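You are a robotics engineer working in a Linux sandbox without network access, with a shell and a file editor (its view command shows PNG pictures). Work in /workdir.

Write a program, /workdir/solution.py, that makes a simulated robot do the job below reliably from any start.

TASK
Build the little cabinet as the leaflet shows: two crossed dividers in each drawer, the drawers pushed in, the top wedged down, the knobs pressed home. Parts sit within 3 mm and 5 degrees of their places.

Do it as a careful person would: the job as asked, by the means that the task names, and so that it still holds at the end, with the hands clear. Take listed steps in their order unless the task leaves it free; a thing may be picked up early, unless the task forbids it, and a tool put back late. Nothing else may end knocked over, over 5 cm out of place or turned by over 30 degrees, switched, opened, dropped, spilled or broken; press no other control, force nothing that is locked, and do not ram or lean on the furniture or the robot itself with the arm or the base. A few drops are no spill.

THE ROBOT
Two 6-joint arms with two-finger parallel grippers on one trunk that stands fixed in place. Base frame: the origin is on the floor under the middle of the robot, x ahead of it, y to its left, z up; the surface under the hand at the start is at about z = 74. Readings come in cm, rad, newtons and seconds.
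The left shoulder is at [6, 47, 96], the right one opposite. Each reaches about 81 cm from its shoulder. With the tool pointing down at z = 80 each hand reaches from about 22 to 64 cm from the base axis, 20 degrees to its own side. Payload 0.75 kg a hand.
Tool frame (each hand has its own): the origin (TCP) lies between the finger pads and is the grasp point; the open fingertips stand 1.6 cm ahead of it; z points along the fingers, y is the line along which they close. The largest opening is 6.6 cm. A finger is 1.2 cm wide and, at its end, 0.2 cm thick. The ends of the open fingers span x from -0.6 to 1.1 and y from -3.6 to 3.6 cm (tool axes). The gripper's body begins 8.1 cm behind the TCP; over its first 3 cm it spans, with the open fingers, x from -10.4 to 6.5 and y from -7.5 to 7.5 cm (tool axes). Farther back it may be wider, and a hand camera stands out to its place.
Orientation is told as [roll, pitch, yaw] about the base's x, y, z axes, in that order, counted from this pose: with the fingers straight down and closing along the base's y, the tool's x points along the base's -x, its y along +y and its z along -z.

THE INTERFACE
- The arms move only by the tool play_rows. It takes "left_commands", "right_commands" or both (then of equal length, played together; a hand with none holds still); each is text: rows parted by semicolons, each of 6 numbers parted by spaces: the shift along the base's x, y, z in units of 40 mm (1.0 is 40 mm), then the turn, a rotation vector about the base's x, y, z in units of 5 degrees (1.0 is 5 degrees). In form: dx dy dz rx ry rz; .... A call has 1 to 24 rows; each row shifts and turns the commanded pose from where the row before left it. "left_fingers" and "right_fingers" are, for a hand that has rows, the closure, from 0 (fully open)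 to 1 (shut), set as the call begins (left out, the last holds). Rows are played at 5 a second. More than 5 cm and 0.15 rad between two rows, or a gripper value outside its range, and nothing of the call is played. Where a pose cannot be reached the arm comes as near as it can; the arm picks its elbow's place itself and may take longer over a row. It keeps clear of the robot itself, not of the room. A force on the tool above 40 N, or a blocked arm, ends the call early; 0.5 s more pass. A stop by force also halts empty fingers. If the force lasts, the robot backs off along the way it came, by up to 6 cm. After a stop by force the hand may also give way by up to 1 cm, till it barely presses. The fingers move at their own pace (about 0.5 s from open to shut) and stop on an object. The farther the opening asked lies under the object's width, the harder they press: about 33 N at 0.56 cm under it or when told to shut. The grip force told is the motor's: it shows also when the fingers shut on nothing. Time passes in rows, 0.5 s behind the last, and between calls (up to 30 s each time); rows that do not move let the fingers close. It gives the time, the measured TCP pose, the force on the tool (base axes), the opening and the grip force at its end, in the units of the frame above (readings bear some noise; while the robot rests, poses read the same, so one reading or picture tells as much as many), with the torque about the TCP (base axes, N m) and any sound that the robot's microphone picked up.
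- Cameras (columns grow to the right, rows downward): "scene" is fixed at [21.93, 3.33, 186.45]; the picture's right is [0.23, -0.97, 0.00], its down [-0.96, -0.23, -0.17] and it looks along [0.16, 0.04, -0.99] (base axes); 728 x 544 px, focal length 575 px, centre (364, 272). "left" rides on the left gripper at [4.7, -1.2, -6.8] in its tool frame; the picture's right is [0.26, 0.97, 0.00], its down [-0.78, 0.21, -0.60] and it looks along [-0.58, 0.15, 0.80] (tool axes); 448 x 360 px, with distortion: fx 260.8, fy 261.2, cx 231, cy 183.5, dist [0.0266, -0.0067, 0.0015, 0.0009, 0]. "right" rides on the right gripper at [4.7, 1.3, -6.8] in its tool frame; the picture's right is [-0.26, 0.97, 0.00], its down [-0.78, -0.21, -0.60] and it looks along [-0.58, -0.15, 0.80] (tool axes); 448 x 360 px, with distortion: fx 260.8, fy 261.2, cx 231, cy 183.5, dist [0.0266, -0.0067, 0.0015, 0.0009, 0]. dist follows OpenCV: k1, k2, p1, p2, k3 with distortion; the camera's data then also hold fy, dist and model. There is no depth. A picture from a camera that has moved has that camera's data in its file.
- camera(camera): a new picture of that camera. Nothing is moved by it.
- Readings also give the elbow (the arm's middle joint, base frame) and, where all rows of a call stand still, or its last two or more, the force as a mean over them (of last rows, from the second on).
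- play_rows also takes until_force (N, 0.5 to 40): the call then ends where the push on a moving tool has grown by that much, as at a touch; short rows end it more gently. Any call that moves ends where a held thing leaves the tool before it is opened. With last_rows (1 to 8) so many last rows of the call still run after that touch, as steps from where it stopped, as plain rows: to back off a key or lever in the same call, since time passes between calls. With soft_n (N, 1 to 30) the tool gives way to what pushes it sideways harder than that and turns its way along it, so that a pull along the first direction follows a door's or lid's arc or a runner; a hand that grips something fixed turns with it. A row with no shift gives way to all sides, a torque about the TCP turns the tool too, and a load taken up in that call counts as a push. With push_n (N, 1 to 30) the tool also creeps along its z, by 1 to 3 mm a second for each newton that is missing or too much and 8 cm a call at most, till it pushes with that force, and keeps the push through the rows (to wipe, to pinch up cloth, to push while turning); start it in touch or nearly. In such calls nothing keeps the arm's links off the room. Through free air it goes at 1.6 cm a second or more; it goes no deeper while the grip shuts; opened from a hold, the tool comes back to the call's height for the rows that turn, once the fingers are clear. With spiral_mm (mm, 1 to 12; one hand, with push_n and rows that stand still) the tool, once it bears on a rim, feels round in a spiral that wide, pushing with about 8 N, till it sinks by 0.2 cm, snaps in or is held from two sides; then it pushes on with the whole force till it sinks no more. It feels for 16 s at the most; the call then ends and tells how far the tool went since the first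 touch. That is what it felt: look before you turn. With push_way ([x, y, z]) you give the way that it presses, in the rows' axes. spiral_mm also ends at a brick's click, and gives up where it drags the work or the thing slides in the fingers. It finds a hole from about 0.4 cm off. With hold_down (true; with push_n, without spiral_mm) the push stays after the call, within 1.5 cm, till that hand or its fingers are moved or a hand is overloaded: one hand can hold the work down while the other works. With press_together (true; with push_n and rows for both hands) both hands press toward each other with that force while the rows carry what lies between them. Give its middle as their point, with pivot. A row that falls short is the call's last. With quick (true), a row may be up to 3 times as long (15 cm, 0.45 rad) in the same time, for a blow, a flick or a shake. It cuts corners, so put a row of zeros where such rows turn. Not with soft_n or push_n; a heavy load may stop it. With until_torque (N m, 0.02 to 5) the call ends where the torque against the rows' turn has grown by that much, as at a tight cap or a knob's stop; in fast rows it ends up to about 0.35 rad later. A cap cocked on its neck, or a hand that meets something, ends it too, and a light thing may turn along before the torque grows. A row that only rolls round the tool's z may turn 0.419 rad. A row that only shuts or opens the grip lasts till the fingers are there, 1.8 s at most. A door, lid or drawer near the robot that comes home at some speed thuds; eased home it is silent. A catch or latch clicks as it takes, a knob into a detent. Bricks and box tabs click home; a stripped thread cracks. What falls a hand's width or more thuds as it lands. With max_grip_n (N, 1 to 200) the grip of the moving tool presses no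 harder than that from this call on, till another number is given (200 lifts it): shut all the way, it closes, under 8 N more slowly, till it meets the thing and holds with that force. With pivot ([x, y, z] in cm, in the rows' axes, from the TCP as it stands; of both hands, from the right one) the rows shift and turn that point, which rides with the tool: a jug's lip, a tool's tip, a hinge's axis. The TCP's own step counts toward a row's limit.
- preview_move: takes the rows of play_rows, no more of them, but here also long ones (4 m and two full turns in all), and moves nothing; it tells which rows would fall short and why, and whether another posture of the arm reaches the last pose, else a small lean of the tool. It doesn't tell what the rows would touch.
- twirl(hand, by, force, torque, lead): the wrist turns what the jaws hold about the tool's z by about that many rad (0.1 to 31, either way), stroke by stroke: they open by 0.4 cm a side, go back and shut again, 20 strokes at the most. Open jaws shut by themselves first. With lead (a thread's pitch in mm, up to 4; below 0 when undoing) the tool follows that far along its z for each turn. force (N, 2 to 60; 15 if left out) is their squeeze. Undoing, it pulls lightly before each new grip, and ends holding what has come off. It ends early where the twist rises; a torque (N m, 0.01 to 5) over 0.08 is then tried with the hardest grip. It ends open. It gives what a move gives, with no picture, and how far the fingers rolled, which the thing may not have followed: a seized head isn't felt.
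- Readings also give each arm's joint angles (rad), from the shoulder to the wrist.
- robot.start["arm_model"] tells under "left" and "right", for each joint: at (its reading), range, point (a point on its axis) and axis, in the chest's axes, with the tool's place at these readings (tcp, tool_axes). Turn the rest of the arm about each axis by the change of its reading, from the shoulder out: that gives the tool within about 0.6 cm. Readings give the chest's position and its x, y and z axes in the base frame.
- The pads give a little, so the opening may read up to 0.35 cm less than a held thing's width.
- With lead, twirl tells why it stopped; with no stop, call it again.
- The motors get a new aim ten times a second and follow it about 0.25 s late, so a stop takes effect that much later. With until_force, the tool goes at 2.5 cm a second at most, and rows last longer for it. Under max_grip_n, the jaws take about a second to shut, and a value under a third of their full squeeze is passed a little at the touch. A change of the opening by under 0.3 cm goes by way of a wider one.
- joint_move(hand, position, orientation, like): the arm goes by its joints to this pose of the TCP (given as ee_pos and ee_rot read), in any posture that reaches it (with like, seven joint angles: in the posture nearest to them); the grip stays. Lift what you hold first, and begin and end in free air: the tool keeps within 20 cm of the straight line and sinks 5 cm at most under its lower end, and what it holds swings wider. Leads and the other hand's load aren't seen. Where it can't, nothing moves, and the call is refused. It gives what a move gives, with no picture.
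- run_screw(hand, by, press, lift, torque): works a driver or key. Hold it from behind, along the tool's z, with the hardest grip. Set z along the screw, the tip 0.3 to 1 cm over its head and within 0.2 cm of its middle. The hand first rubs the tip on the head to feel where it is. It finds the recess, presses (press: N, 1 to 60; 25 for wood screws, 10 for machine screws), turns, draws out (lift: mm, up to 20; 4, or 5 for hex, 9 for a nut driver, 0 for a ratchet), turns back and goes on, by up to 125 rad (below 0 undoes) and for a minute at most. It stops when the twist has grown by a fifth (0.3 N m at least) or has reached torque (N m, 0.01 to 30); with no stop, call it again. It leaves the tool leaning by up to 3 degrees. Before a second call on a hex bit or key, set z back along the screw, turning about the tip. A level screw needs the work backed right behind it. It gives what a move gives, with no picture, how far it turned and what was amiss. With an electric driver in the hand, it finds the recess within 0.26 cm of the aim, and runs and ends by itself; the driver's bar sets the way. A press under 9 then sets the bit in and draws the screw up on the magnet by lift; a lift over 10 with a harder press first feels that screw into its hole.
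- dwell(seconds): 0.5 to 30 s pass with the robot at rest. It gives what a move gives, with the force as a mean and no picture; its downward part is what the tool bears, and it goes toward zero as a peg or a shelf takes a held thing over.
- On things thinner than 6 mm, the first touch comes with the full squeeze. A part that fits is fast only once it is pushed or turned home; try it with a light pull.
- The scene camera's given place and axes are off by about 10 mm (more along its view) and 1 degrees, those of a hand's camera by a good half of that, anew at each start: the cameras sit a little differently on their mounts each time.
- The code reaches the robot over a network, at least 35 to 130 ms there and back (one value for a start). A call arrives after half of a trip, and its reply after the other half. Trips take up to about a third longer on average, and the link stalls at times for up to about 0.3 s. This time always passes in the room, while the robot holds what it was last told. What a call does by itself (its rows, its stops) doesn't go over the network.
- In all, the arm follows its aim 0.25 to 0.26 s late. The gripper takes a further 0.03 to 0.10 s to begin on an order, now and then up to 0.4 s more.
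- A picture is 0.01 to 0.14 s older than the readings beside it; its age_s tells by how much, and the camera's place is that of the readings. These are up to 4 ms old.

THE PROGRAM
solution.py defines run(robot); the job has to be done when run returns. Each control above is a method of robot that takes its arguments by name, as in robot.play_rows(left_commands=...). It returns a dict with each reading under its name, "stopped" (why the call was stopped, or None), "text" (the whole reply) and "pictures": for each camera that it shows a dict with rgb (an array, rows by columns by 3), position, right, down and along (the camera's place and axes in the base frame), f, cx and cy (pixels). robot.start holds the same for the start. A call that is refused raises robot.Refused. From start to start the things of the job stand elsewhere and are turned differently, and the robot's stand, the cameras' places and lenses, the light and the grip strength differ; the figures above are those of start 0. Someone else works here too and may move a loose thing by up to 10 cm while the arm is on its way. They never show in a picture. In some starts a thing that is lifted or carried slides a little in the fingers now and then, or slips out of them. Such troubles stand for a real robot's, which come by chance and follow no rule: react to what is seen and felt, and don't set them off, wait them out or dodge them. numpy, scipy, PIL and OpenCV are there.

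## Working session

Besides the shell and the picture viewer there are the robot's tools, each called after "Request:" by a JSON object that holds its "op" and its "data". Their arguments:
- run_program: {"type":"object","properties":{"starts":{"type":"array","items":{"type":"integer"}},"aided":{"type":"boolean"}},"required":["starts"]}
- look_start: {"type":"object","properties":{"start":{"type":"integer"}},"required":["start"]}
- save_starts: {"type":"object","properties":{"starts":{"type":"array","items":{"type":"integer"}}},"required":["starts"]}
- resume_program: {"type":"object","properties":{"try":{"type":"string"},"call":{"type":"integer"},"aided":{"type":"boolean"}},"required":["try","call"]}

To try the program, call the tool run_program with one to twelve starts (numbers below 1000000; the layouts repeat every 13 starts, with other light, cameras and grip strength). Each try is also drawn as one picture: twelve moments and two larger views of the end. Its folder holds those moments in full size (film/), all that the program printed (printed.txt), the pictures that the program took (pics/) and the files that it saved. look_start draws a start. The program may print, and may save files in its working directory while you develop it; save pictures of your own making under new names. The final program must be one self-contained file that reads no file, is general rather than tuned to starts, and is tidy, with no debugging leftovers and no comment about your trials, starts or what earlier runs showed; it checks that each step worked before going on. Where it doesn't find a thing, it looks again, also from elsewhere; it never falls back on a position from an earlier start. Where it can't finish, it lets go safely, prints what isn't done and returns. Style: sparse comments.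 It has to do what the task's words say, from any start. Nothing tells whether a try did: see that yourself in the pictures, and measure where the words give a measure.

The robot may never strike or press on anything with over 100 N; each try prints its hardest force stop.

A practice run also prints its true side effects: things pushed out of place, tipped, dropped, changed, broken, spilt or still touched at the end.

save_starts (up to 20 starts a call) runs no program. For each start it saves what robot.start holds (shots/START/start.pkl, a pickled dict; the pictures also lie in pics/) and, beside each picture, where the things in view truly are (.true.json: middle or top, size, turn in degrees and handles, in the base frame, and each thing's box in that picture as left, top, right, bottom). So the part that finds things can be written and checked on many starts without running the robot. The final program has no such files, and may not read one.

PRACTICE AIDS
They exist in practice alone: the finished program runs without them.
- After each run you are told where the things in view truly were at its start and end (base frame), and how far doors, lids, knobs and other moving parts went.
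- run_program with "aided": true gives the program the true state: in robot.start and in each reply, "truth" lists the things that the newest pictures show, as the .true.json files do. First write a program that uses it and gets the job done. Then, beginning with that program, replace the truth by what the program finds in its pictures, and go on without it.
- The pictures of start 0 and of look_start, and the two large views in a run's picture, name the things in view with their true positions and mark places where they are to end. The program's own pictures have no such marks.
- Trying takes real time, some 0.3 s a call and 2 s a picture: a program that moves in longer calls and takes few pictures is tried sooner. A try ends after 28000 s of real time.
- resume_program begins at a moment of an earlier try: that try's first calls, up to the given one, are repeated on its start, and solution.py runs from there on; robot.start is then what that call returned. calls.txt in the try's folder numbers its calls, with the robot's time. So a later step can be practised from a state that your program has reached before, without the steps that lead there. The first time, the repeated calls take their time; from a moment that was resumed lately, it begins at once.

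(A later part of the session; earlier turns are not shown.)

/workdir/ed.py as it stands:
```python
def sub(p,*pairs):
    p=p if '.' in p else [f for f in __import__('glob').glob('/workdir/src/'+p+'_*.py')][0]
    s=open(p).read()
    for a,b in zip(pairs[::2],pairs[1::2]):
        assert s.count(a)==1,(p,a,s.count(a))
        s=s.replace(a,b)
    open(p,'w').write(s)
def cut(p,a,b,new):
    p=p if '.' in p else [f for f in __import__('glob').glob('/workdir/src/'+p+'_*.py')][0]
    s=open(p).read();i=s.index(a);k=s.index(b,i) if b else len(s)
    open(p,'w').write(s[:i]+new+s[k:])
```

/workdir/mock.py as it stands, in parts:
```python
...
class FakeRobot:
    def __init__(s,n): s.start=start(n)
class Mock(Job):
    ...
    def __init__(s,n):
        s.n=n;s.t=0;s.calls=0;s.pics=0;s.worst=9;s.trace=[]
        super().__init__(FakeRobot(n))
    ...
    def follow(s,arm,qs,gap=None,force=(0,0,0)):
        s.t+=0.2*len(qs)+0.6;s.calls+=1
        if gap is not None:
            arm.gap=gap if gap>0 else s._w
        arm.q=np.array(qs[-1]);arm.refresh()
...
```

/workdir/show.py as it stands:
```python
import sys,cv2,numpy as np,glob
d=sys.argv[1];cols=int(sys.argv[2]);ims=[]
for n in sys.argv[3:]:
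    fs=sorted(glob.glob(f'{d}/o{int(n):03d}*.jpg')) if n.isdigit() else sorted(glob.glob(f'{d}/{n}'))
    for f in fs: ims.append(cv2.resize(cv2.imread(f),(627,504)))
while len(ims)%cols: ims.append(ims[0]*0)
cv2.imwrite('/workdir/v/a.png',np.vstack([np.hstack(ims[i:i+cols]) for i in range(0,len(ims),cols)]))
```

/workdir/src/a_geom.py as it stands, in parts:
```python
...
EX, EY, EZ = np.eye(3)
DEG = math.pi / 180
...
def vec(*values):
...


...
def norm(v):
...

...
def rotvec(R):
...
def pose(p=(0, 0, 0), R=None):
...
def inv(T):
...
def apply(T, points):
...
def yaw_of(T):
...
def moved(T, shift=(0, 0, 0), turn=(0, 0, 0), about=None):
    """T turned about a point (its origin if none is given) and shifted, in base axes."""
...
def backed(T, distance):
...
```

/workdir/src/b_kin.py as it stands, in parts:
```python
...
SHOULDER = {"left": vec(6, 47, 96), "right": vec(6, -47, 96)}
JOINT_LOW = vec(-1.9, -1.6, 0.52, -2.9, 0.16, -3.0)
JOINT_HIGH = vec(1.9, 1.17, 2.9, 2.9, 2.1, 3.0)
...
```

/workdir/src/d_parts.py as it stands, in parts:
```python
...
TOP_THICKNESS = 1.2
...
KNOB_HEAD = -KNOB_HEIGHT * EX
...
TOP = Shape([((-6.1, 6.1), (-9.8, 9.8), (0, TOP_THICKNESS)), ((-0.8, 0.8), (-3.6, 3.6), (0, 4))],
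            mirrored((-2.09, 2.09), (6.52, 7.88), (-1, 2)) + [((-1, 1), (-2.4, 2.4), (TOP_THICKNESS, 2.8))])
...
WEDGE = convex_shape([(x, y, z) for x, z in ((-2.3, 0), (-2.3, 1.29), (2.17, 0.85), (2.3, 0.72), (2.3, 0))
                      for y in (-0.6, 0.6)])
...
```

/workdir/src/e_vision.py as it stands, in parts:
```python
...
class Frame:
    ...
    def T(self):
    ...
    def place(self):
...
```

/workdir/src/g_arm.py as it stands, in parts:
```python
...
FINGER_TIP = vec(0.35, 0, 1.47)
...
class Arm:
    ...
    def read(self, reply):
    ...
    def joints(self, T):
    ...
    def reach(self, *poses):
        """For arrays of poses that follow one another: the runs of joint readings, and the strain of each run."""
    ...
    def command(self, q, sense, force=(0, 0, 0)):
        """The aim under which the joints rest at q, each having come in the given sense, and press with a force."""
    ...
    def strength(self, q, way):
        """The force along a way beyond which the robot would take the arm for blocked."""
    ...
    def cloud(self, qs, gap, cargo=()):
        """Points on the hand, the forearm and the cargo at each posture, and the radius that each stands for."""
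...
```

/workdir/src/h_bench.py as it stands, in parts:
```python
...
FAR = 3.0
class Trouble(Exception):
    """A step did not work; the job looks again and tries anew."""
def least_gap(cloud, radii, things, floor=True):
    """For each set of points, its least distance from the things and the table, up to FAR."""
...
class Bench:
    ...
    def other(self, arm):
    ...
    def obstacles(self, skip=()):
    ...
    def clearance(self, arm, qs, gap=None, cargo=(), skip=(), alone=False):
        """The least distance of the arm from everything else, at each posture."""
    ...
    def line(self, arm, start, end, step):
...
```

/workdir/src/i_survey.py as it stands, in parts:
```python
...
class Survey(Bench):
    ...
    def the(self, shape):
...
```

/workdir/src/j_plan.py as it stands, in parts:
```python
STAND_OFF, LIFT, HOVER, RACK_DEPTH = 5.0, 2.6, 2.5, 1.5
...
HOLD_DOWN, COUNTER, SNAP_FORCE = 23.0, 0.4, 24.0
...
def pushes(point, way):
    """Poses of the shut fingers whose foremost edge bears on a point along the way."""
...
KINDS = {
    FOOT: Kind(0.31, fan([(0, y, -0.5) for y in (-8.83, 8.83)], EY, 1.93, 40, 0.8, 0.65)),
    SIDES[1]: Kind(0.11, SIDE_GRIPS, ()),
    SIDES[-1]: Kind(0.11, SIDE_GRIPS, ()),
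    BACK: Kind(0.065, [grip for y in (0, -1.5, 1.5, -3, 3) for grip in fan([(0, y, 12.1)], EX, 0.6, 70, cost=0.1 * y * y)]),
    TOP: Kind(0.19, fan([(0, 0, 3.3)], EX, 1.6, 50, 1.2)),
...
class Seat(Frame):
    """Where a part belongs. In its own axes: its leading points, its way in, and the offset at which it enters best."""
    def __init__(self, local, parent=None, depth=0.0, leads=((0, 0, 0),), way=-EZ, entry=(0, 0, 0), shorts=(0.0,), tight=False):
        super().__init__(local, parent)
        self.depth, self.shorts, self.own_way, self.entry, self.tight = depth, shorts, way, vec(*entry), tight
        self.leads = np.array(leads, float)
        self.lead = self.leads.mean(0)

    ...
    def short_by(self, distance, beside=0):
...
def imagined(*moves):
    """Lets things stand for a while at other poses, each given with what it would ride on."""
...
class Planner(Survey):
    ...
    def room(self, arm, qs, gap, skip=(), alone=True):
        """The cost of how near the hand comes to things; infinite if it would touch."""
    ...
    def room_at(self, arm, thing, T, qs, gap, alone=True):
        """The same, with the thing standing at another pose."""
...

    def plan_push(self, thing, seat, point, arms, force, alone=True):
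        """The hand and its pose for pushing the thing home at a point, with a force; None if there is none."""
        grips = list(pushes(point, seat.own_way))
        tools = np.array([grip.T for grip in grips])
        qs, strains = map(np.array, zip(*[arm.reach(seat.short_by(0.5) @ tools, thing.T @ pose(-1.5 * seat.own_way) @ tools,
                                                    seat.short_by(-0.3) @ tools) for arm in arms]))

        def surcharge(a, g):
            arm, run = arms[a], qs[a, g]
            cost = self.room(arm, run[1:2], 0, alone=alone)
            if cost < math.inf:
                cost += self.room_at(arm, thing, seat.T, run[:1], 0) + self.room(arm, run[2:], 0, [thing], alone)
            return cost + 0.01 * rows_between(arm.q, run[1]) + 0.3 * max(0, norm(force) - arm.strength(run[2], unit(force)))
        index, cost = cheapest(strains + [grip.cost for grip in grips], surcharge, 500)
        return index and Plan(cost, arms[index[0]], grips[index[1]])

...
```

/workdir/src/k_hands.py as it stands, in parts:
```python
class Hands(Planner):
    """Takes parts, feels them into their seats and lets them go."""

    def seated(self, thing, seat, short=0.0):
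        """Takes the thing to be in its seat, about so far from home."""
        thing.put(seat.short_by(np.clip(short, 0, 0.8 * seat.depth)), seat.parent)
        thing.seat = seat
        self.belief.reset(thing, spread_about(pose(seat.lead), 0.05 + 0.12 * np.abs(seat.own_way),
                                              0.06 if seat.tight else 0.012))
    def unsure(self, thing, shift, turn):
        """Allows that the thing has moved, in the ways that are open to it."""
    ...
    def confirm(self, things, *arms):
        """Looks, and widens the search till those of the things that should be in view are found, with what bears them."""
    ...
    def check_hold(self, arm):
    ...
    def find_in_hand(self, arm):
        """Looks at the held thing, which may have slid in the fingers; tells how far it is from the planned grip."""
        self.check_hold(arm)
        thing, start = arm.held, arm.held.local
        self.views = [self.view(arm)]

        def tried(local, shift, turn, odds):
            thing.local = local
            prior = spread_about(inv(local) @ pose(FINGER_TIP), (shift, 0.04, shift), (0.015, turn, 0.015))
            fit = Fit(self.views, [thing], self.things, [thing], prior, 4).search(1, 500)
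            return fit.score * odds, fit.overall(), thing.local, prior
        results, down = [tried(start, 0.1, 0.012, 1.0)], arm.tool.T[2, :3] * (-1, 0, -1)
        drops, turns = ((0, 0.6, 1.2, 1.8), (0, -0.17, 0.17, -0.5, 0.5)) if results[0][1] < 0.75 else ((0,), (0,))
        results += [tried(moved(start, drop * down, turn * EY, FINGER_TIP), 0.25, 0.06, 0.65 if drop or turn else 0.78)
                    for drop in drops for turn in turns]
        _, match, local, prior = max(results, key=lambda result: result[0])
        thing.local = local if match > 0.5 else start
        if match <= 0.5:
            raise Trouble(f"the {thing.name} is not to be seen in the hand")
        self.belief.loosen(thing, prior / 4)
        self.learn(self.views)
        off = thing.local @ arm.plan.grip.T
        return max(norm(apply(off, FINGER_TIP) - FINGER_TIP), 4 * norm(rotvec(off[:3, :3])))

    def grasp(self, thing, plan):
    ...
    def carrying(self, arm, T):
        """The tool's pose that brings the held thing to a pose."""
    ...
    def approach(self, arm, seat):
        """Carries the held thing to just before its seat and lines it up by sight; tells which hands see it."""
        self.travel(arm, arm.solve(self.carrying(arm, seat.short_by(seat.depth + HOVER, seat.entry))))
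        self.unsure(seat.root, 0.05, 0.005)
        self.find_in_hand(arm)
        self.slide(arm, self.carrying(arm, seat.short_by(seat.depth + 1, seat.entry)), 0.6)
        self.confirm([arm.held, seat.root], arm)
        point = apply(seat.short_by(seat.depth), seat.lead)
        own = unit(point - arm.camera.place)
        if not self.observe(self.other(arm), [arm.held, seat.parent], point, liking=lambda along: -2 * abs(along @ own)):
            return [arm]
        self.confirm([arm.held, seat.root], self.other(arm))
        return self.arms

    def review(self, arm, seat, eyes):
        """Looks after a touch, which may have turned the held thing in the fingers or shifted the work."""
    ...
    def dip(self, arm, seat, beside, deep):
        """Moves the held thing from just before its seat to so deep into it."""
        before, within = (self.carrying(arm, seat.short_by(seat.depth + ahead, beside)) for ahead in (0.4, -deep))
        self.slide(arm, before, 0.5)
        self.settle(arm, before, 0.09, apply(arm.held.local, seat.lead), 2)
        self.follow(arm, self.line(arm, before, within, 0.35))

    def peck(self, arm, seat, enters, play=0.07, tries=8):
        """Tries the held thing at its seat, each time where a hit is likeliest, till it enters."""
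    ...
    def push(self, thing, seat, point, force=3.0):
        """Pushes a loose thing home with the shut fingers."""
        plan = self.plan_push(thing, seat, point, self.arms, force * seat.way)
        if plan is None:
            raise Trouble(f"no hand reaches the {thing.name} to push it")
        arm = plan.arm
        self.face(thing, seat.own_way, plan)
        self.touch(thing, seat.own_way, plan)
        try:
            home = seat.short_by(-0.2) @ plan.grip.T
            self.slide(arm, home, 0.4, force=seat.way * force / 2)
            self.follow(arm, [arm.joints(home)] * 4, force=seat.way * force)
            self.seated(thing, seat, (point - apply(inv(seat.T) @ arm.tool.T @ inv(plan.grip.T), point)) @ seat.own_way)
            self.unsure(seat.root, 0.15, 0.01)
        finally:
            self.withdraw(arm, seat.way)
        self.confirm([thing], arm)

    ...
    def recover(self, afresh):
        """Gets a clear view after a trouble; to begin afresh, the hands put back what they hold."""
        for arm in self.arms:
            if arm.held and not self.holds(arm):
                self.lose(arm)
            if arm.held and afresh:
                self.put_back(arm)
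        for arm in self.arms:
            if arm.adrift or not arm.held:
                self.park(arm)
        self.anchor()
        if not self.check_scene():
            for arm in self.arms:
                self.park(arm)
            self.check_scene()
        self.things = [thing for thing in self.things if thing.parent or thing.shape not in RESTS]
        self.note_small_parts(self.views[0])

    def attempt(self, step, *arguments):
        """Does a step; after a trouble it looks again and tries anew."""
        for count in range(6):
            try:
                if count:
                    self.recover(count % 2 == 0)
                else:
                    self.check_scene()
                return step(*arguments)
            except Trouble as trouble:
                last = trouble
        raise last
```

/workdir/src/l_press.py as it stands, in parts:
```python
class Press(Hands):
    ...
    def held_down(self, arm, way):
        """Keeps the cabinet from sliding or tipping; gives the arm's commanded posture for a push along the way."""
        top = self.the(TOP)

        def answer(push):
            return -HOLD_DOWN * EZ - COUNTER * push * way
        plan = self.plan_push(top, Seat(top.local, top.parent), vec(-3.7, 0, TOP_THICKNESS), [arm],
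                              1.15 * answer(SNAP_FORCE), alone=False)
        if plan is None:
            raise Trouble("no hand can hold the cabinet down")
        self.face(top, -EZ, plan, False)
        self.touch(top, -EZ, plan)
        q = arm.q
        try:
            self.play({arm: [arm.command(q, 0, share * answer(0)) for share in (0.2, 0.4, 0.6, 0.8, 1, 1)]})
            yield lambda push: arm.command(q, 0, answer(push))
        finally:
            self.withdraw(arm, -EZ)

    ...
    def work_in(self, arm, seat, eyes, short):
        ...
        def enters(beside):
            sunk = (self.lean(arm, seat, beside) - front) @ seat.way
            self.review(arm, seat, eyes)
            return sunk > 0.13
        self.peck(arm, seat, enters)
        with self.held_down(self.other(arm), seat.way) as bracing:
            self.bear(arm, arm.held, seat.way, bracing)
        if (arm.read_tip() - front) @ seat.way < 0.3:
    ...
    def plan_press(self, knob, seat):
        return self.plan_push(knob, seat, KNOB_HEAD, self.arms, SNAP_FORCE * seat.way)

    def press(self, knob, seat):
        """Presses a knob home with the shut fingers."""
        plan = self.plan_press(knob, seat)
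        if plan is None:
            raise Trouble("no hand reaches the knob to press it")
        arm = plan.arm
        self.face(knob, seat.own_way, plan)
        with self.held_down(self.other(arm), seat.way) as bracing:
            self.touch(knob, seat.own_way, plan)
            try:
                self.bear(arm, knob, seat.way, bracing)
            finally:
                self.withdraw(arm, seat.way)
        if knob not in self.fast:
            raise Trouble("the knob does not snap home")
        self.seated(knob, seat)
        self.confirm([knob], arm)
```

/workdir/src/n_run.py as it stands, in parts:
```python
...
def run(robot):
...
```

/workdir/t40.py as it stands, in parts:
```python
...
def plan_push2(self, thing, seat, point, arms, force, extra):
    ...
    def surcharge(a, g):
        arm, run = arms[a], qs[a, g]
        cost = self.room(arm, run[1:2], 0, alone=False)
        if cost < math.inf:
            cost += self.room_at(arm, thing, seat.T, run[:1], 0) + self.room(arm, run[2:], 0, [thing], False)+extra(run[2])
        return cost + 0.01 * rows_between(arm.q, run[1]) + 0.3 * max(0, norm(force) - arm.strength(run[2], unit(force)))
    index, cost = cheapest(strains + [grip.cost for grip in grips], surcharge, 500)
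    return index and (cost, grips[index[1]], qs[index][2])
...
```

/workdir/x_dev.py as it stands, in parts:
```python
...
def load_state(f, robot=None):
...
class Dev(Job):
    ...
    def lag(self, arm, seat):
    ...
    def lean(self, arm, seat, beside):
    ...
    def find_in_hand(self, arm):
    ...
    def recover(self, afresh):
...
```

```bash
cd /workdir; awk '/===== wedge-1/,/===== knob0/' runs/036_start6/log.txt | cut -c1-190 | head -70; echo; awk '/===== wedge-1/,/===== knob0/' runs/036_start5/log.txt | cut -c1-190 | head -30; ls runs/036_start5/cp*
```

```text
  924 c607  ===== wedge-1
  924 c608   look 181S 0.1s drawer 0.88(1.3) drawer 0.73(1.3) top 0.75(1.3) foot 0.75(1.3) left_sid 0.76(1.3) right_si 0.82(1.3)
  934 c611   look 182R 0.1s 
  934 c611   look 183R 0.0s 
  934 c611  GRASP wedge right cost 3.83 lean 27 short 0.0 tip [0.   0.   0.47] z [ 0.    0.45 -0.89] x [-0.    0.89  0.45]
  944 c613   look 184R 0.1s 
  950 c617  RECOVER False the fingers missed the wedge [2.21, 5.6]
  960 c621   look 185S 0.1s drawer 0.74(0.5) top 0.78(0.5) foot 0.75(0.5) left_sid 0.69(0.5) right_si 0.80(0.5) wedge 0.67(0.4) wedge 0.37(0.0)
  968 c624   look 186R 0.0s block 0.00(0.0)
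  968 c624   look 187R 0.1s 
  968 c624  GRASP wedge right cost 2.71 lean 18 short 0.0 tip [0.  0.  0.4] z [ 0.    0.31 -0.95] x [-0.    0.95  0.31]
  981 c627   look 188R 0.2s block 0.48(0.1) wedge 0.84(0.9)
   !! 629 stopped in row 3 (right hand): the force on the tool passed its limit at 40 N (the readings are from after the stop); the commanded pose is now the measured one []
  985 c629  RECOVER True a move failed: stopped in row 3 (right hand): the force on the tool passed its limit at 40 N (the readings are from after the stop); the commanded pose is now the me
  991 c633   look 189S 0.1s wedge 0.44(0.0)
  999 c636   look 190R 0.0s 
  999 c636   look 191R 0.0s 
  999 c636  GRASP wedge right cost 4.33 lean 27 short 0.0 tip [0.   0.   0.47] z [ 0.    0.45 -0.89] x [ 0.   -0.89 -0.45]
 1006 c638   look 192R 0.0s 
   !! 641 stopped in row 3 (right hand): the force on the tool passed its limit at 40 N (the readings are from after the stop); the commanded pose is now the measured one []
 1010 c641  RECOVER False a move failed: stopped in row 3 (right hand): the force on the tool passed its limit at 40 N (the readings are from after the stop); the commanded pose is now the m
 1018 c646   look 193S 0.2s wedge 0.36(0.0)
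 1026 c649   look 194R 0.0s 
 1026 c649   look 195R 0.0s 
 1026 c649  GRASP wedge right cost 2.69 lean 0 short 0.0 tip [-1.5   0.    0.25] z [ 0.  0. -1.] x [-1.  0.  0.]
 1032 c651   look 196R 0.1s panel_ra 0.44(0.0) wedge 0.77(1.0)
 1035 c653    closed gap 1.07 grip 28.7 off mm [-0.18  0.   -0.46]
 1037 c655   look 197R 0.0s 
 1037 c655     in hand mm [-0.9   0.13 -0.49] deg [-0.02 -0.12  0.12] gap 1.07 wedge 
 1041 c657   look 198R 0.1s top 0.37(0.5)
 1041 c657     in hand mm [-0.76  0.13 -0.46] deg [-0.08 -0.06  0.24] gap 1.07 wedge 
 1043 c659   look 199R 0.1s top 0.37(0.2)
 1051 c662   look 200L 0.5s left_sid 0.27(0.1) wedge 0.49(0.8)
 1051 c662   look 201L 0.5s drawer 0.43(0.1) left_sid 0.22(0.1) wedge 0.55(1.0)
 1051 c662   look 202L 0.5s drawer 0.92(2.2)
 1057 c668   look 203LR 0.4s drawer 0.84(1.4) drawer 0.85(1.5) drawer 0.80(1.5) top 0.64(1.7) foot 0.68(1.6) right_si 0.53(1.4) wedge 0.66(0.7)
 1057 c668     lag 2.39/2.6 beside [ 0.  -0.3  1.7] deg [ 0.4 -0.4 -0.1] F [-5.2 -7.   0.4] 
 1061 c673   look 204LR 0.4s right_si 0.42(0.3)
 1061 c673     lag 2.32/2.6 beside [ 0.  -1.   1.9] deg [ 0.4 -0.1 -0.2] F [-6.8 -7.3  1.5] 
 1065 c678   look 205LR 0.7s drawer 0.94(0.5) drawer 0.87(0.5) top 0.56(0.5) foot 0.64(0.5) right_si 0.40(0.5)
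 1065 c678     lag 2.29/2.6 beside [ 0.  -1.6  1.5] deg [ 0.2  0.2 -0.3] F [-5.6 -6.9  1.3] 
 1069 c683   look 206LR 0.5s right_si 0.40(0.6)
 1069 c683     lag 2.27/2.6 beside [ 0.  -1.3  1.4] deg [0.1 0.3 0.1] F [-6.3 -6.1  0.5] 
 1075 c690   look 207LR 0.3s drawer 0.95(1.0) drawer 0.85(1.0) drawer 0.82(1.0) top 0.62(1.2) foot 0.70(1.2) right_si 0.58(1.1)
 1075 c690     lag 2.07/2.6 beside [0.  0.4 1.1] deg [-0.1 -0.2 -0.3] F [-5.1 -5.1 -0.3] 
 1076 c693   look 208LR 0.5s drawer 0.84(1.0) drawer 0.78(1.0) drawer 0.79(1.1) top 0.68(1.4) foot 0.71(1.3) right_si 0.67(1.2)
 1076 c693     lag 1.26/2.6 beside [0.  1.5 1.2] deg [ 0.  -0.1 -0.6] F [-5.5 -4.9 -0.4] 
 1078 c696   look 209LR 0.6s drawer 0.80(2.1) drawer 0.70(2.0) drawer 0.70(2.0) top 0.44(2.0) foot 0.54(2.0) right_si 0.35(2.0)
 1078 c696     lag 0.88/2.6 beside [ 0.  -2.4  1.2] deg [ 0.3  0.6 -0.7] F [-7.9 -9.8  2.1] 
 1081 c699   look 210LR 0.3s drawer 0.96(2.6) drawer 0.75(2.5) drawer 0.82(2.5) top 0.56(2.9) foot 0.67(2.9) right_si 0.59(2.7)
 1081 c699     lag 0.77/2.6 beside [0.  1.6 2.2] deg [ 0.4 -0.  -1. ] F [ 1.3  0.2 -3.8] 
 1083 c702   look 211LR 0.4s drawer 0.66(3.2) drawer 0.69(3.2) drawer 0.75(3.3) top 0.75(3.4) foot 0.65(3.4) right_si 0.46(3.3) wedge 0.64(1.2)
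 1083 c702     lag 0.38/2.6 beside [0.  1.5 1.3] deg [ 0.4  0.9 -1.4] F [ 2.3 -0.5 -2.3] 
 1086 c705   look 212LR 0.5s drawer 0.69(0.7) drawer 0.60(0.7) drawer 0.70(0.7) top 0.73(0.7) foot 0.63(0.7) right_si 0.50(0.7)
 1086 c705     lag -0.18/2.6 beside [0.  2.2 1.3] deg [ 0.5 -1.6  0.1] F [-5.5 -9.  -1.3] 
 1091 c709   look 213R 0.2s top 0.35(0.0) foot 0.37(0.0) right_si 0.29(0.0) wedge 0.28(0.0)
 1091 c709   look 214R 0.4s top 0.85(3.8) foot 0.80(3.8) right_si 0.87(3.6) wedge 0.66(2.3)
 1091 c709  ===== knob0

  919 c627  ===== wedge-1
  919 c628   look 180S 0.1s 
  919 c628  RECOVER False no grip brings the wedge to its place [0.0, 6.57]
  935 c633   look 181S 0.2s drawer 0.31(0.1)
  940 c635   look 182R 0.0s 
  940 c635   look 183R 0.0s 
  940 c635  RECOVER True no grip brings the wedge to its place [0.0, 6.57]
  946 c637   look 184S 0.2s drawer 0.31(0.0)
  951 c639   look 185R 0.1s 
  951 c639   look 186R 0.0s 
  951 c639  RECOVER False no grip brings the wedge to its place [0.0, 6.57]
  958 c641   look 187S 0.2s drawer 0.31(0.0)
  963 c643   look 188R 0.0s 
  963 c643   look 189R 0.0s 
  963 c643  RECOVER True no grip brings the wedge to its place [0.0, 6.57]
  969 c645   look 190S 0.2s drawer 0.31(0.0)
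  974 c647   look 191R 0.0s 
  974 c647   look 192R 0.0s 
  974 c647  RECOVER False no grip brings the wedge to its place [0.0, 6.57]
  980 c649   look 193S 0.2s drawer 0.31(0.0)
  986 c651   look 194R 0.0s 
  986 c651   look 195R 0.0s 
  986 c651  TROUBLE no grip brings the wedge to its place [0.0, 6.57]
runs/036_start5/cp_0028_begin.pkl
runs/036_start5/cp_0068_foot.pkl
runs/036_start5/cp_0131_sideL.pkl
runs/036_start5/cp_0159_sideR.pkl
runs/036_start5/cp_0213_back.pkl
runs/036_start5/cp_0269_div0l.pkl
runs/036_start5/cp_0298_div0s.pkl
runs/036_start5/cp_0332_div1l.pkl
runs/036_start5/cp_0358_div1s.pkl
runs/036_start5/cp_0382_div2l.pkl
runs/036_start5/cp_0408_div2s.pkl
runs/036_start5/cp_0469_drawer0.pkl
runs/036_start5/cp_0514_drawer1.pkl
runs/036_start5/cp_0550_drawer2.pkl
runs/036_start5/cp_0585_top.pkl
runs/036_start5/cp_0627_wedge1.pkl
```

```bash
cd /workdir; python3 show.py runs/036_start6 3 182 184 186 188 192 196; grep -n '^6[12][0-9]\|^64[01]' runs/036_start6/calls.txt | cut -c1-220 | head -30
```

```text
610:610 933.5 s play_rows
611:611 933.6 s camera
612:612 943.5 s play_rows
613:613 943.6 s camera
614:614 945.8 s play_rows
615:615 947.1 s play_rows
616:616 947.9 s play_rows
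617:617 949.7 s play_rows
618:618 955.2 s play_rows
619:619 957.0 s play_rows
620:620 960.5 s play_rows
621:621 960.6 s camera
622:622 966.4 s play_rows
623:623 968.3 s play_rows
624:624 968.4 s camera
625:625 978.7 s play_rows
626:626 981.4 s play_rows
627:627 981.5 s camera
628:628 984.0 s play_rows
629:629 985.3 s play_rows
640:640 1008.6 s play_rows
641:641 1010.0 s play_rows
```

View /workdir/v/a.png

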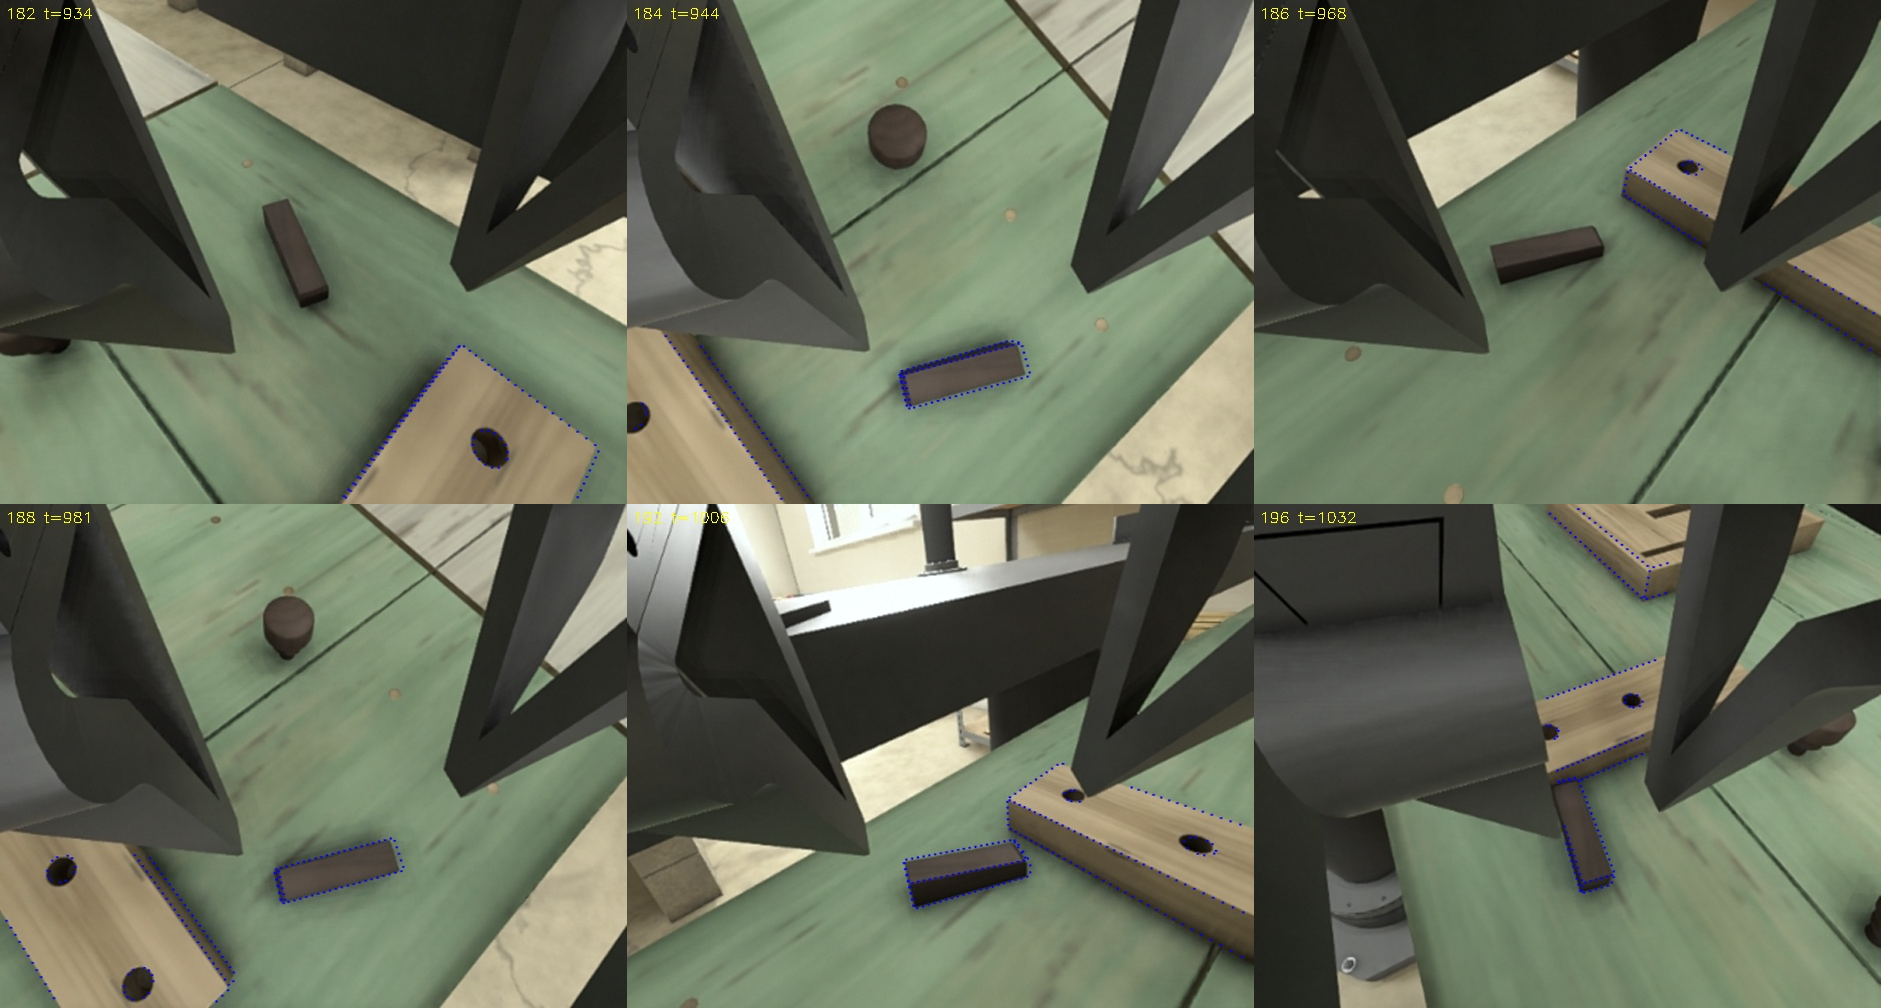

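```bash
cd /workdir; cat > t41.py <<'E'
exec(open('/workdir/dev.py').read())
m=load_state(sys.argv[1])
print([(t.name,t.place[:2].round(1),round(yaw_of(t.T)/DEG)) for t in m.things+m.spots if t.parent is None])
for w in [t for t in m.things+m.spots if t.parent is None and t.shape is WEDGE]:
    print(w.name,w.place,round(yaw_of(w.T)/DEG))
    kind=KINDS[w.shape];grips=kind.grips+kind.table_grips
    tools=w.T@kind.likes@np.array([g.T for g in grips])[:,None]
    for arm in m.arms:
        qs,s=arm.reach(tools,backed(tools,STAND_OFF),pose(LIFT*EZ)@tools);R=[]
        for g,k in zip(*np.nonzero(np.isfinite(s))):
            c=m.clearance(arm,qs[g,k,:2],grips[g].opening,alone=True).min()
            R.append((-c,g,k))
        print(arm.side,len(R))
        for c,g,k in sorted(R)[:8]:
            worst=min(m.obstacles(),key=lambda t:least_gap(*arm.cloud(qs[g,k,:2],grips[g].opening),[t],False).min())
            print('  ',arm.side,g,k,apply(grips[g].T,FINGER_TIP).round(1),grips[g].T[:3,2].round(2),grips[g].T[:3,0].round(1),'strain %.1f clear %.2f'%(s[g,k],-c),worst.name,qs[g,k,0].round(2))
print(JOINT_LOW,JOINT_HIGH)
E
python3 t41.py runs/036_start5/k195.pkl; cat src/b_kin.py; python3 show.py runs/036_start5 2 193 194
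```

```text
[('foot', array([42.2,  7. ]), 1), ('panel rack', array([ 51.5, -13. ]), 0), ('divider rack', array([41.4, 44.5]), 0), ('block', array([ 36.7, -30.1]), 1), ('wedge', array([63.4, -4. ]), 0), ('wedge', array([63. , -4.2]), 0), ('knob', array([ 65., -20.]), 0), ('knob', array([ 50. , -23.8]), 0), ('knob', array([ 55. , -22.5]), 0)]
wedge [63.4  -4.04 74.  ] 0
left 0
right 14
   right 22 6 [0.  0.  0.6] [ 0.71  0.   -0.71] [-0.7  0.  -0.7] strain 1.2 clear -0.79 panel rack [ 0.64  1.17  0.82 -0.07  0.42  0.08]
   right 88 6 [0.  0.  0.6] [ 0.71  0.   -0.71] [-0.7  0.  -0.7] strain 1.2 clear -0.79 panel rack [ 0.64  1.17  0.82 -0.07  0.42  0.08]
   right 0 4 [-1.5  0.   0.6] [ 0.71  0.   -0.71] [-0.7  0.  -0.7] strain 1.0 clear -0.79 panel rack [ 0.74  1.16  0.83 -0.71  0.58  0.98]
   right 44 4 [-1.5  0.   0.6] [ 0.71  0.   -0.71] [-0.7  0.  -0.7] strain 1.0 clear -0.79 panel rack [ 0.74  1.16  0.83 -0.71  0.58  0.98]
   right 0 6 [-1.5  0.   0.6] [ 0.71  0.   -0.71] [-0.7  0.  -0.7] strain 0.8 clear -0.79 panel rack [ 0.64  1.1   0.97 -0.09  0.35  0.1 ]
   right 44 6 [-1.5  0.   0.6] [ 0.71  0.   -0.71] [-0.7  0.  -0.7] strain 0.8 clear -0.79 panel rack [ 0.64  1.1   0.97 -0.09  0.35  0.1 ]
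   right 0 5 [-1.5  0.   0.6] [ 0.71  0.   -0.71] [-0.7  0.  -0.7] strain 0.8 clear -0.79 panel rack [ 0.69  1.11  0.93 -0.53  0.43  0.67]
   right 44 5 [-1.5  0.   0.6] [ 0.71  0.   -0.71] [-0.7  0.  -0.7] strain 0.8 clear -0.79 panel rack [ 0.69  1.11  0.93 -0.53  0.43  0.67]
wedge [63.   -4.25 74.  ] 0
left 0
right 20
   right 46 6 [-1.5  0.   0.5] [ 0.59  0.   -0.81] [-0.8  0.  -0.6] strain 1.0 clear 0.19 panel rack [ 0.64  1.16  0.77 -0.05  0.64  0.06]
   right 2 6 [-1.5  0.   0.5] [ 0.59  0.   -0.81] [-0.8  0.  -0.6] strain 1.0 clear -0.20 wedge [ 0.64  1.16  0.77 -0.05  0.64  0.06]
   right 3 5 [-1.5  0.   0.5] [ 0.59  0.   -0.81] [ 0.8 -0.   0.6] strain 1.0 clear -0.65 panel rack [ 0.69  1.15  0.81 -0.28  0.64 -2.71]
   right 47 5 [-1.5  0.   0.5] [ 0.59  0.   -0.81] [ 0.8 -0.   0.6] strain 1.0 clear -0.65 panel rack [ 0.69  1.15  0.81 -0.28  0.64 -2.71]
   right 22 6 [0.  0.  0.6] [ 0.71  0.   -0.71] [-0.7  0.  -0.7] strain 1.0 clear -0.79 panel rack [ 0.64  1.14  0.87 -0.08  0.4   0.09]
   right 88 6 [0.  0.  0.6] [ 0.71  0.   -0.71] [-0.7  0.  -0.7] strain 1.0 clear -0.79 panel rack [ 0.64  1.14  0.87 -0.08  0.4   0.09]
   right 22 5 [0.  0.  0.6] [ 0.71  0.   -0.71] [-0.7  0.  -0.7] strain 1.1 clear -0.79 panel rack [ 0.69  1.16  0.83 -0.46  0.47  0.6 ]
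   right 88 5 [0.  0.  0.6] [ 0.71  0.   -0.71] [-0.7  0.  -0.7] strain 1.1 clear -0.79 panel rack [ 0.69  1.16  0.83 -0.46  0.47  0.6 ]
[-1.9  -1.6   0.52 -2.9   0.16 -3.  ] [1.9  1.17 2.9  2.9  2.1  3.  ]
UPPER_ARM, UPPER_BEND, FOREARM, HAND_LENGTH = math.hypot(5.955, 30.0), math.atan2(5.955, 30.0), 30.0, 19.98
SHOULDER = {"left": vec(6, 47, 96), "right": vec(6, -47, 96)}
JOINT_LOW = vec(-1.9, -1.6, 0.52, -2.9, 0.16, -3.0)
JOINT_HIGH = vec(1.9, 1.17, 2.9, 2.9, 2.1, 3.0)


def forward(side, q):
    """Tool pose, and the point and axis of each joint."""
    R0 = rot(EZ * q[0])
    R1 = R0 @ rot(EY * (q[1] + UPPER_BEND))
    R2 = R0 @ rot(EY * (q[1] + q[2]))
    R3 = R2 @ rot(EZ * q[3])
    R4 = R3 @ rot(EY * q[4])
    shoulder = SHOULDER[side]
    elbow = shoulder + R1[:, 2] * UPPER_ARM
    wrist = elbow + R2[:, 2] * FOREARM
    T = pose(wrist + R4[:, 2] * HAND_LENGTH, R4 @ rot(EZ * q[5]))
    return (T, np.array([shoulder, shoulder, elbow, wrist, wrist, wrist]),
            np.array([EZ, R0[:, 1], R0[:, 1], R2[:, 2], R3[:, 1], R4[:, 2]]))


def inverse(side, T):
    """Joint angles, for one pose or for many, with the elbow up and the wrist bent down."""
    x, y, z = np.moveaxis(T[..., :3, 3] - HAND_LENGTH * T[..., :3, 2] - SHOULDER[side], -1, 0)
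    bend = np.arccos(np.clip((x * x + y * y + z * z - UPPER_ARM ** 2 - FOREARM ** 2) / (2 * UPPER_ARM * FOREARM), -1, 1))
    q0, q2 = np.arctan2(y, x), bend + UPPER_BEND
    q1 = (np.arctan2(np.hypot(x, y), z) - UPPER_BEND
          - np.arctan2(FOREARM * np.sin(bend), UPPER_ARM + FOREARM * np.cos(bend)))
    c0, s0, c, s = np.cos(q0), np.sin(q0), np.cos(q1 + q2), np.sin(q1 + q2)
    M = np.stack([c0 * c, s0 * c, -s, -s0, c0, 0 * c, c0 * s, s0 * s, c], -1).reshape(*q0.shape, 3, 3) @ T[..., :3, :3]
    return np.stack([q0, q1, q2, np.arctan2(M[..., 1, 2], M[..., 0, 2]), np.arccos(np.clip(M[..., 2, 2], -1, 1)),
                     np.arctan2(M[..., 2, 1], -M[..., 2, 0])], -1)


def strain(qs):
    """How near a run of postures, or each of many runs, comes to the joints' limits; infinite if it passes them."""
    margins = np.minimum(qs - JOINT_LOW, JOINT_HIGH - qs)
    possible = (margins.min((-2, -1)) > 0) & (np.ptp(qs, axis=-2).max(-1) < 1.5)
    return np.where(possible, np.exp(-np.abs(margins) / 0.12).sum(-1).max(-1), math.inf)


def jacobian(side, q):
    """Rows: shift of the TCP, then turn of the tool."""
    T, points, axes = forward(side, q)
    return np.vstack([np.cross(axes, T[:3, 3] - points).T, axes.T])
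```

View /workdir/runs/036_start5/o193a.jpg

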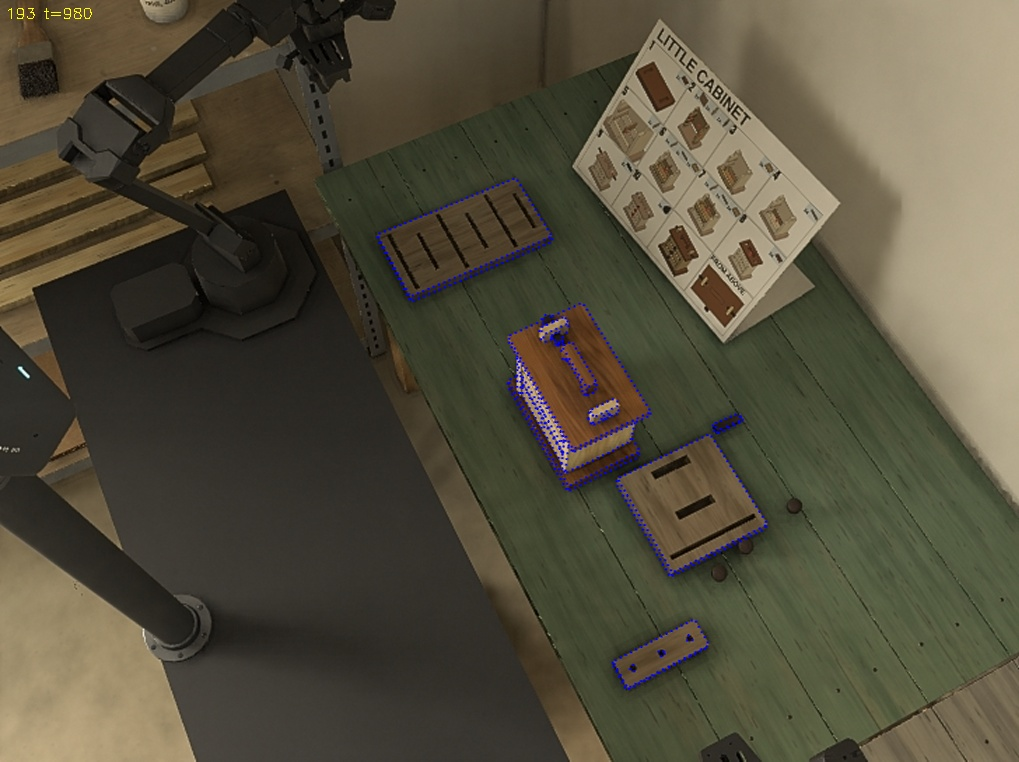

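```bash
cd /workdir; cat > e6.py <<'E'
from ed import *
sub('j', '''    def plan_push(self, thing, seat, point, arms, force, alone=True):
        """The hand and its pose for pushing the thing home at a point, with a force; None if there is none."""
        grips = list(pushes(point, seat.own_way))
''', '''    def plan_push(self, thing, seat, points, arms, force, crowding=None):
        """The hand and its pose for pushing the thing home at one of the points, with a force; None if there is none.
        If the other hand is to stay at work, `crowding` tells what a posture costs on that account."""
        grips, alone = [grip for point in points for grip in pushes(point, seat.own_way)], crowding is None
''', '''            if cost < math.inf:
                cost += self.room_at(arm, thing, seat.T, run[:1], 0) + self.room(arm, run[2:], 0, [thing], alone)
''', '''            if cost < math.inf:
                cost += self.room_at(arm, thing, seat.T, run[:1], 0) + self.room(arm, run[2:], 0, [thing], alone)
                cost += 0 if alone else crowding(run[2])
''', '''        super().__init__(local, parent)
        self.depth,''', '''        super().__init__(local, parent)
        self.drifts = []
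        self.depth,''')
sub('k', 'self.plan_push(thing, seat, point, self.arms, force * seat.way)', 'self.plan_push(thing, seat, [point], self.arms, force * seat.way)',
'''        results, down = [tried(start, 0.1, 0.012, 1.0)], arm.tool.T[2, :3] * (-1, 0, -1)
        drops, turns = ((0, 0.6, 1.2, 1.8), (0, -0.17, 0.17, -0.5, 0.5)) if results[0][1] < 0.75 else ((0,), (0,))
        results += [tried(moved(start, drop * down, turn * EY, FINGER_TIP), 0.25, 0.06, 0.65 if drop or turn else 0.78)
                    for drop in drops for turn in turns]
''', '''        results, down = [tried(start, 0.1, 0.012, 1.0), tried(start, 0.25, 0.06, 0.78)], arm.tool.T[2, :3] * (-1, 0, -1)
        if results[0][1] < 0.75:
            results += [tried(moved(planned, drop * down, turn * EY, FINGER_TIP), 0.25, 0.06, 0.65)
                        for drop in (0, 0.6, 1.2, 1.8) for turn in (0, -0.17, 0.17, -0.5, 0.5)]
''', 'thing, start = arm.held, arm.held.local\n', 'thing, start, planned = arm.held, arm.held.local, inv(arm.plan.grip.T)\n',
'''        off = thing.local @ arm.plan.grip.T
        return max(norm(apply(off, FINGER_TIP) - FINGER_TIP), 4 * norm(rotvec(off[:3, :3])))
''', '''        return slippage(thing.local, planned)
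''', '''class Hands(Planner):''', '''def slippage(now, before):
    """How far a thing has slid or turned in the fingers between two of its poses in the hand."""
    off = now @ inv(before)
    return max(norm(apply(off, FINGER_TIP) - FINGER_TIP), 4 * norm(rotvec(off[:3, :3])))


class Hands(Planner):''',
'''        self.check_hold(arm)
        self.unsure(arm.held, 0.06, 0.05)
        self.unsure(seat.root, 0.08, 0.007)
        self.confirm([arm.held, seat.root], *eyes)
''', '''        self.check_hold(arm)
        before = arm.held.local
        self.unsure(arm.held, 0.06, 0.05)
        self.unsure(seat.root, 0.08, 0.007)
        self.confirm([arm.held, seat.root], *eyes)
        if slippage(arm.held.local, before) > 1.2:
            arm.held.local = before
            raise Trouble(f"the {arm.held.name} has slid in the fingers")
''', 'seat.short_by(seat.depth + HOVER, seat.entry))))', 'seat.short_by(seat.depth + HOVER, 5 * seat.entry))))',
'seat.short_by(seat.depth + 1, seat.entry)), 0.6)', 'seat.short_by(seat.depth + 1, 4 * seat.entry)), 0.6)',
'''        """Moves the held thing from just before its seat to so deep into it."""
        before, within = (self.carrying(arm, seat.short_by(seat.depth + ahead, beside)) for ahead in (0.4, -deep))
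''', '''        """Moves the held thing from just before its seat to so deep into it, allowing for how it drifted aside before."""
        aim = beside - sum(seat.drifts[-3:]) / (len(seat.drifts[-3:]) + 0.4)
        before, within = (self.carrying(arm, seat.short_by(seat.depth + ahead, aim)) for ahead in (0.4, -deep))
''', '''        self.follow(arm, self.line(arm, before, within, 0.35))
''', '''        self.follow(arm, self.line(arm, before, within, 0.35))
        seat.drifts.append((self.lag(arm, seat)[1] - aim).clip(-0.4, 0.4))
''', '''            if arm.held and afresh:
''', '''            if arm.held and (afresh or self.find_in_hand(arm) > 1.2):
''', '''                if count:
                    self.recover(count % 2 == 0)
''', '''                if count:
                    self.recover(count % 2 == 0)
''')
sub('l', '''        top = self.the(TOP)

        def answer(push):
            return -HOLD_DOWN * EZ - COUNTER * push * way
        plan = self.plan_push(top, Seat(top.local, top.parent), vec(-3.7, 0, TOP_THICKNESS), [arm],
                              1.15 * answer(SNAP_FORCE), alone=False)
''', '''        top, other = self.the(TOP), self.other(arm)
        ahead = other.joints(moved(other.tool.T, (0.5 if other.held else 2) * way))
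        pressing = other.command(ahead, 0, min(SNAP_FORCE, other.strength(ahead, way)) * way)

        def answer(push):
            return -HOLD_DOWN * EZ - COUNTER * push * way

        def crowding(q):
            """The robot also stops two hands whose commanded poses would meet."""
            gaps = 0
            for own, others in ((q, ahead), (arm.command(q, 0, answer(SNAP_FORCE)), pressing)):
                with other.imagined(others):
                    gaps += least_gap(*arm.cloud([own], 0), other.body, False)[0]
            return 2 * FAR - gaps + self.rng.uniform(0, 0.5)
        points = [vec(-3.7, y * np.sign(SHOULDER[arm.side][1]), TOP_THICKNESS) for y in (1, 3.5)]
        plan = self.plan_push(top, Seat(top.local, top.parent), points, [arm], 1.15 * answer(SNAP_FORCE), crowding)
''', '''            sunk = (self.lean(arm, seat, beside) - front) @ seat.way
            self.review(arm, seat, eyes)
            return sunk > 0.13
        self.peck(arm, seat, enters)
        with self.held_down(self.other(arm), seat.way) as bracing:
''', '''            sunk = (self.lean(arm, seat, beside) - front) @ seat.way > 0.13
            if not sunk:
                self.review(arm, seat, eyes)
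            return sunk
        self.peck(arm, seat, enters)
        # A peg that has gone in must not be pulled at, whatever ends the pressing.
        with contextlib.suppress(Trouble), self.held_down(self.other(arm), seat.way) as bracing:
''', 'self.plan_push(knob, seat, KNOB_HEAD,', 'self.plan_push(knob, seat, [KNOB_HEAD],',
'''        plan = self.plan_press(knob, seat)
        if plan is None:''', '''        if any(arm.adrift for arm in self.arms):
            self.recover(False)
        plan = self.plan_press(knob, seat)
        if plan is None:''')
E
python3 e6.py; grep -n 'plan_push' src/*.py mock.py x_dev.py; awk '/===== knob0/,/===== knob1/' runs/036_start6/log.txt | grep -v ' look ' | cut -c1-150 | head -40
```

```text
src/j_plan.py:184:    def plan_push(self, thing, seat, points, arms, force, crowding=None):
src/k_hands.py:269:        plan = self.plan_push(thing, seat, [point], self.arms, force * seat.way)
src/l_press.py:22:        plan = self.plan_push(top, Seat(top.local, top.parent), points, [arm], 1.15 * answer(SNAP_FORCE), crowding)
src/l_press.py:86:        return self.plan_push(knob, seat, [KNOB_HEAD], self.arms, SNAP_FORCE * seat.way)
 1091 c709  ===== knob0
 1099 c713  GRASP knob right cost 1.96 lean 35 short 0.0 tip [-0.9   0.   -0.32] z [ 0.82  0.   -0.57] x [-0.57  0.   -0.82]
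 1113 c720    closed gap 2.04 grip 29.6 off mm [ 0.17 -0.   -0.26]
 1114 c722     in hand mm [-0.47  0.03 -1.02] deg [0.04 0.4  0.01] gap 2.04 knob 
 1132 c727     in hand mm [-0.47  0.05 -1.07] deg [0.07 0.4  0.02] gap 2.04 knob 
 1147 c737     lean [0. 9. 0.] sunk 0.00 F [-5.8 -4.2  1.1]
 1147 c737     lag 0.89/1.1 beside [ 0.  10.9  1.7] deg [0.2 0.  0.3] F [-5.8 -4.2  1.1] 
 1154 c745     lean [0. 0. 0.] sunk 0.26 F [-5.9  0.6 -1.3]
 1154 c745     lag 0.89/1.1 beside [0.  0.6 0.4] deg [-0.1  0.   0.1] F [-5.9  0.6 -1.3] 
 1154 c747  FACE top left cost 1.31 tip [-3.7  -0.17  1.25] z [-0.   -0.26 -0.97] x [-1.  0.  0.] strength 30
 1166 c752  BEAR right strength 19.9
 1167 c753     bear F [-4.9  2.4 -1.6] moved [-0.    0.01 -0.01] other [-2.1  3.3 22.1]
 1168 c754     bear F [-5.1  2.5 -2.9] moved [0.03 0.02 0.04] other [ 2.8 -0.8 25.2]
 1169 c755     bear F [-6.7  2.3 -1.7] moved [ 0.13 -0.02  0.08] other [ 1.4  2.9 21.7]
 1170 c756     bear F [-9.8  2.1 -1.6] moved [ 0.16 -0.04  0.09] other [ 5.5 -1.3 23.4]
 1171 c757     bear F [-11.9   0.3  -2.6] moved [ 0.21 -0.06  0.07] other [10.  -4.7 26.5]
 1172 c758     bear F [-13.5  -0.9  -1. ] moved [ 0.26 -0.07  0.08] other [10.3 -5.5 26. ]
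 1173 c759     bear F [-16.5  -2.3  -1.8] moved [ 0.32 -0.11  0.11] other [ 9.3 -1.6 24.6]
 1174 c760     bear F [-17.7  -2.1  -1.7] moved [ 0.4  -0.11  0.14] other [ 4.8  2.5 21.7]
 1175 c761     bear F [ 0.1  1.1 -0.3] moved [ 0.42 -0.02  0.09] other [ 1.2 -3.6 26.8]
 1176 c762     bear F [-3.6 -2.4 -1.1] moved [ 0.43 -0.02  0.1 ] other [ 2.2 -2.9 27. ]
 1179 c763     lag 0.45/1.1 beside [0.  0.4 1.6] deg [-0.2  0.5  0.3] F [-2.9 -1.8 -1.8] 
 1183 c767  FACE knob left cost 1.81 tip [-2.04  0.   -0.16] z [ 0.87  0.   -0.5 ] x [-0.  1. -0.] strength 21
 1205 c772  FACE top right cost 1.39 tip [-4.09  0.25  1.44] z [-0.25  0.43 -0.87] x [-0.92  0.18  0.35] strength 30
 1222 c784  BEAR left strength 20.6
 1223 c785     bear F [-4.  -1.7 -2.6] moved [ 0.04 -0.03  0.02] other [ 5.5  3.8 24.2]
 1224 c786     bear F [-6.3 -1.6 -1.1] moved [ 0.06 -0.06 -0.01] other [-0.8 -2.  22.2]
 1225 c787     bear F [-9.7 -3.6 -1.3] moved [ 0.09 -0.07  0.01] other [ 1. -2. 21.]
 1226 c788     bear F [-11.4  -1.2  -0.6] moved [ 0.11 -0.04  0.05] other [ 9.1  5.  25.2]
 1227 c789     bear F [-12.   -3.7  -0.8] moved [ 0.14 -0.06  0.07] other [ 2.9 -1.7 22.7]
 1228 c790     bear F [-15.    0.7  -0.6] moved [ 0.25 -0.    0.13] other [ 9.4  3.7 23.9]
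 1229 c791     bear F [-17.4   0.6   0.1] moved [0.4  0.   0.24] other [ 9.9  2.9 25. ]
   !! 792 None ['heard: snap']
 1230 c792     bear F [-20.5   0.9  -1.1] moved [ 0.44 -0.05  0.17] other [ 9.2  0.3 23.6]
 1232 c793     bear F [-1.4  2.2  0.4] moved [ 0.33 -0.15  0.28] other [-1.8 -0.9 22.1]
 1236 c796  ===== knob1
```

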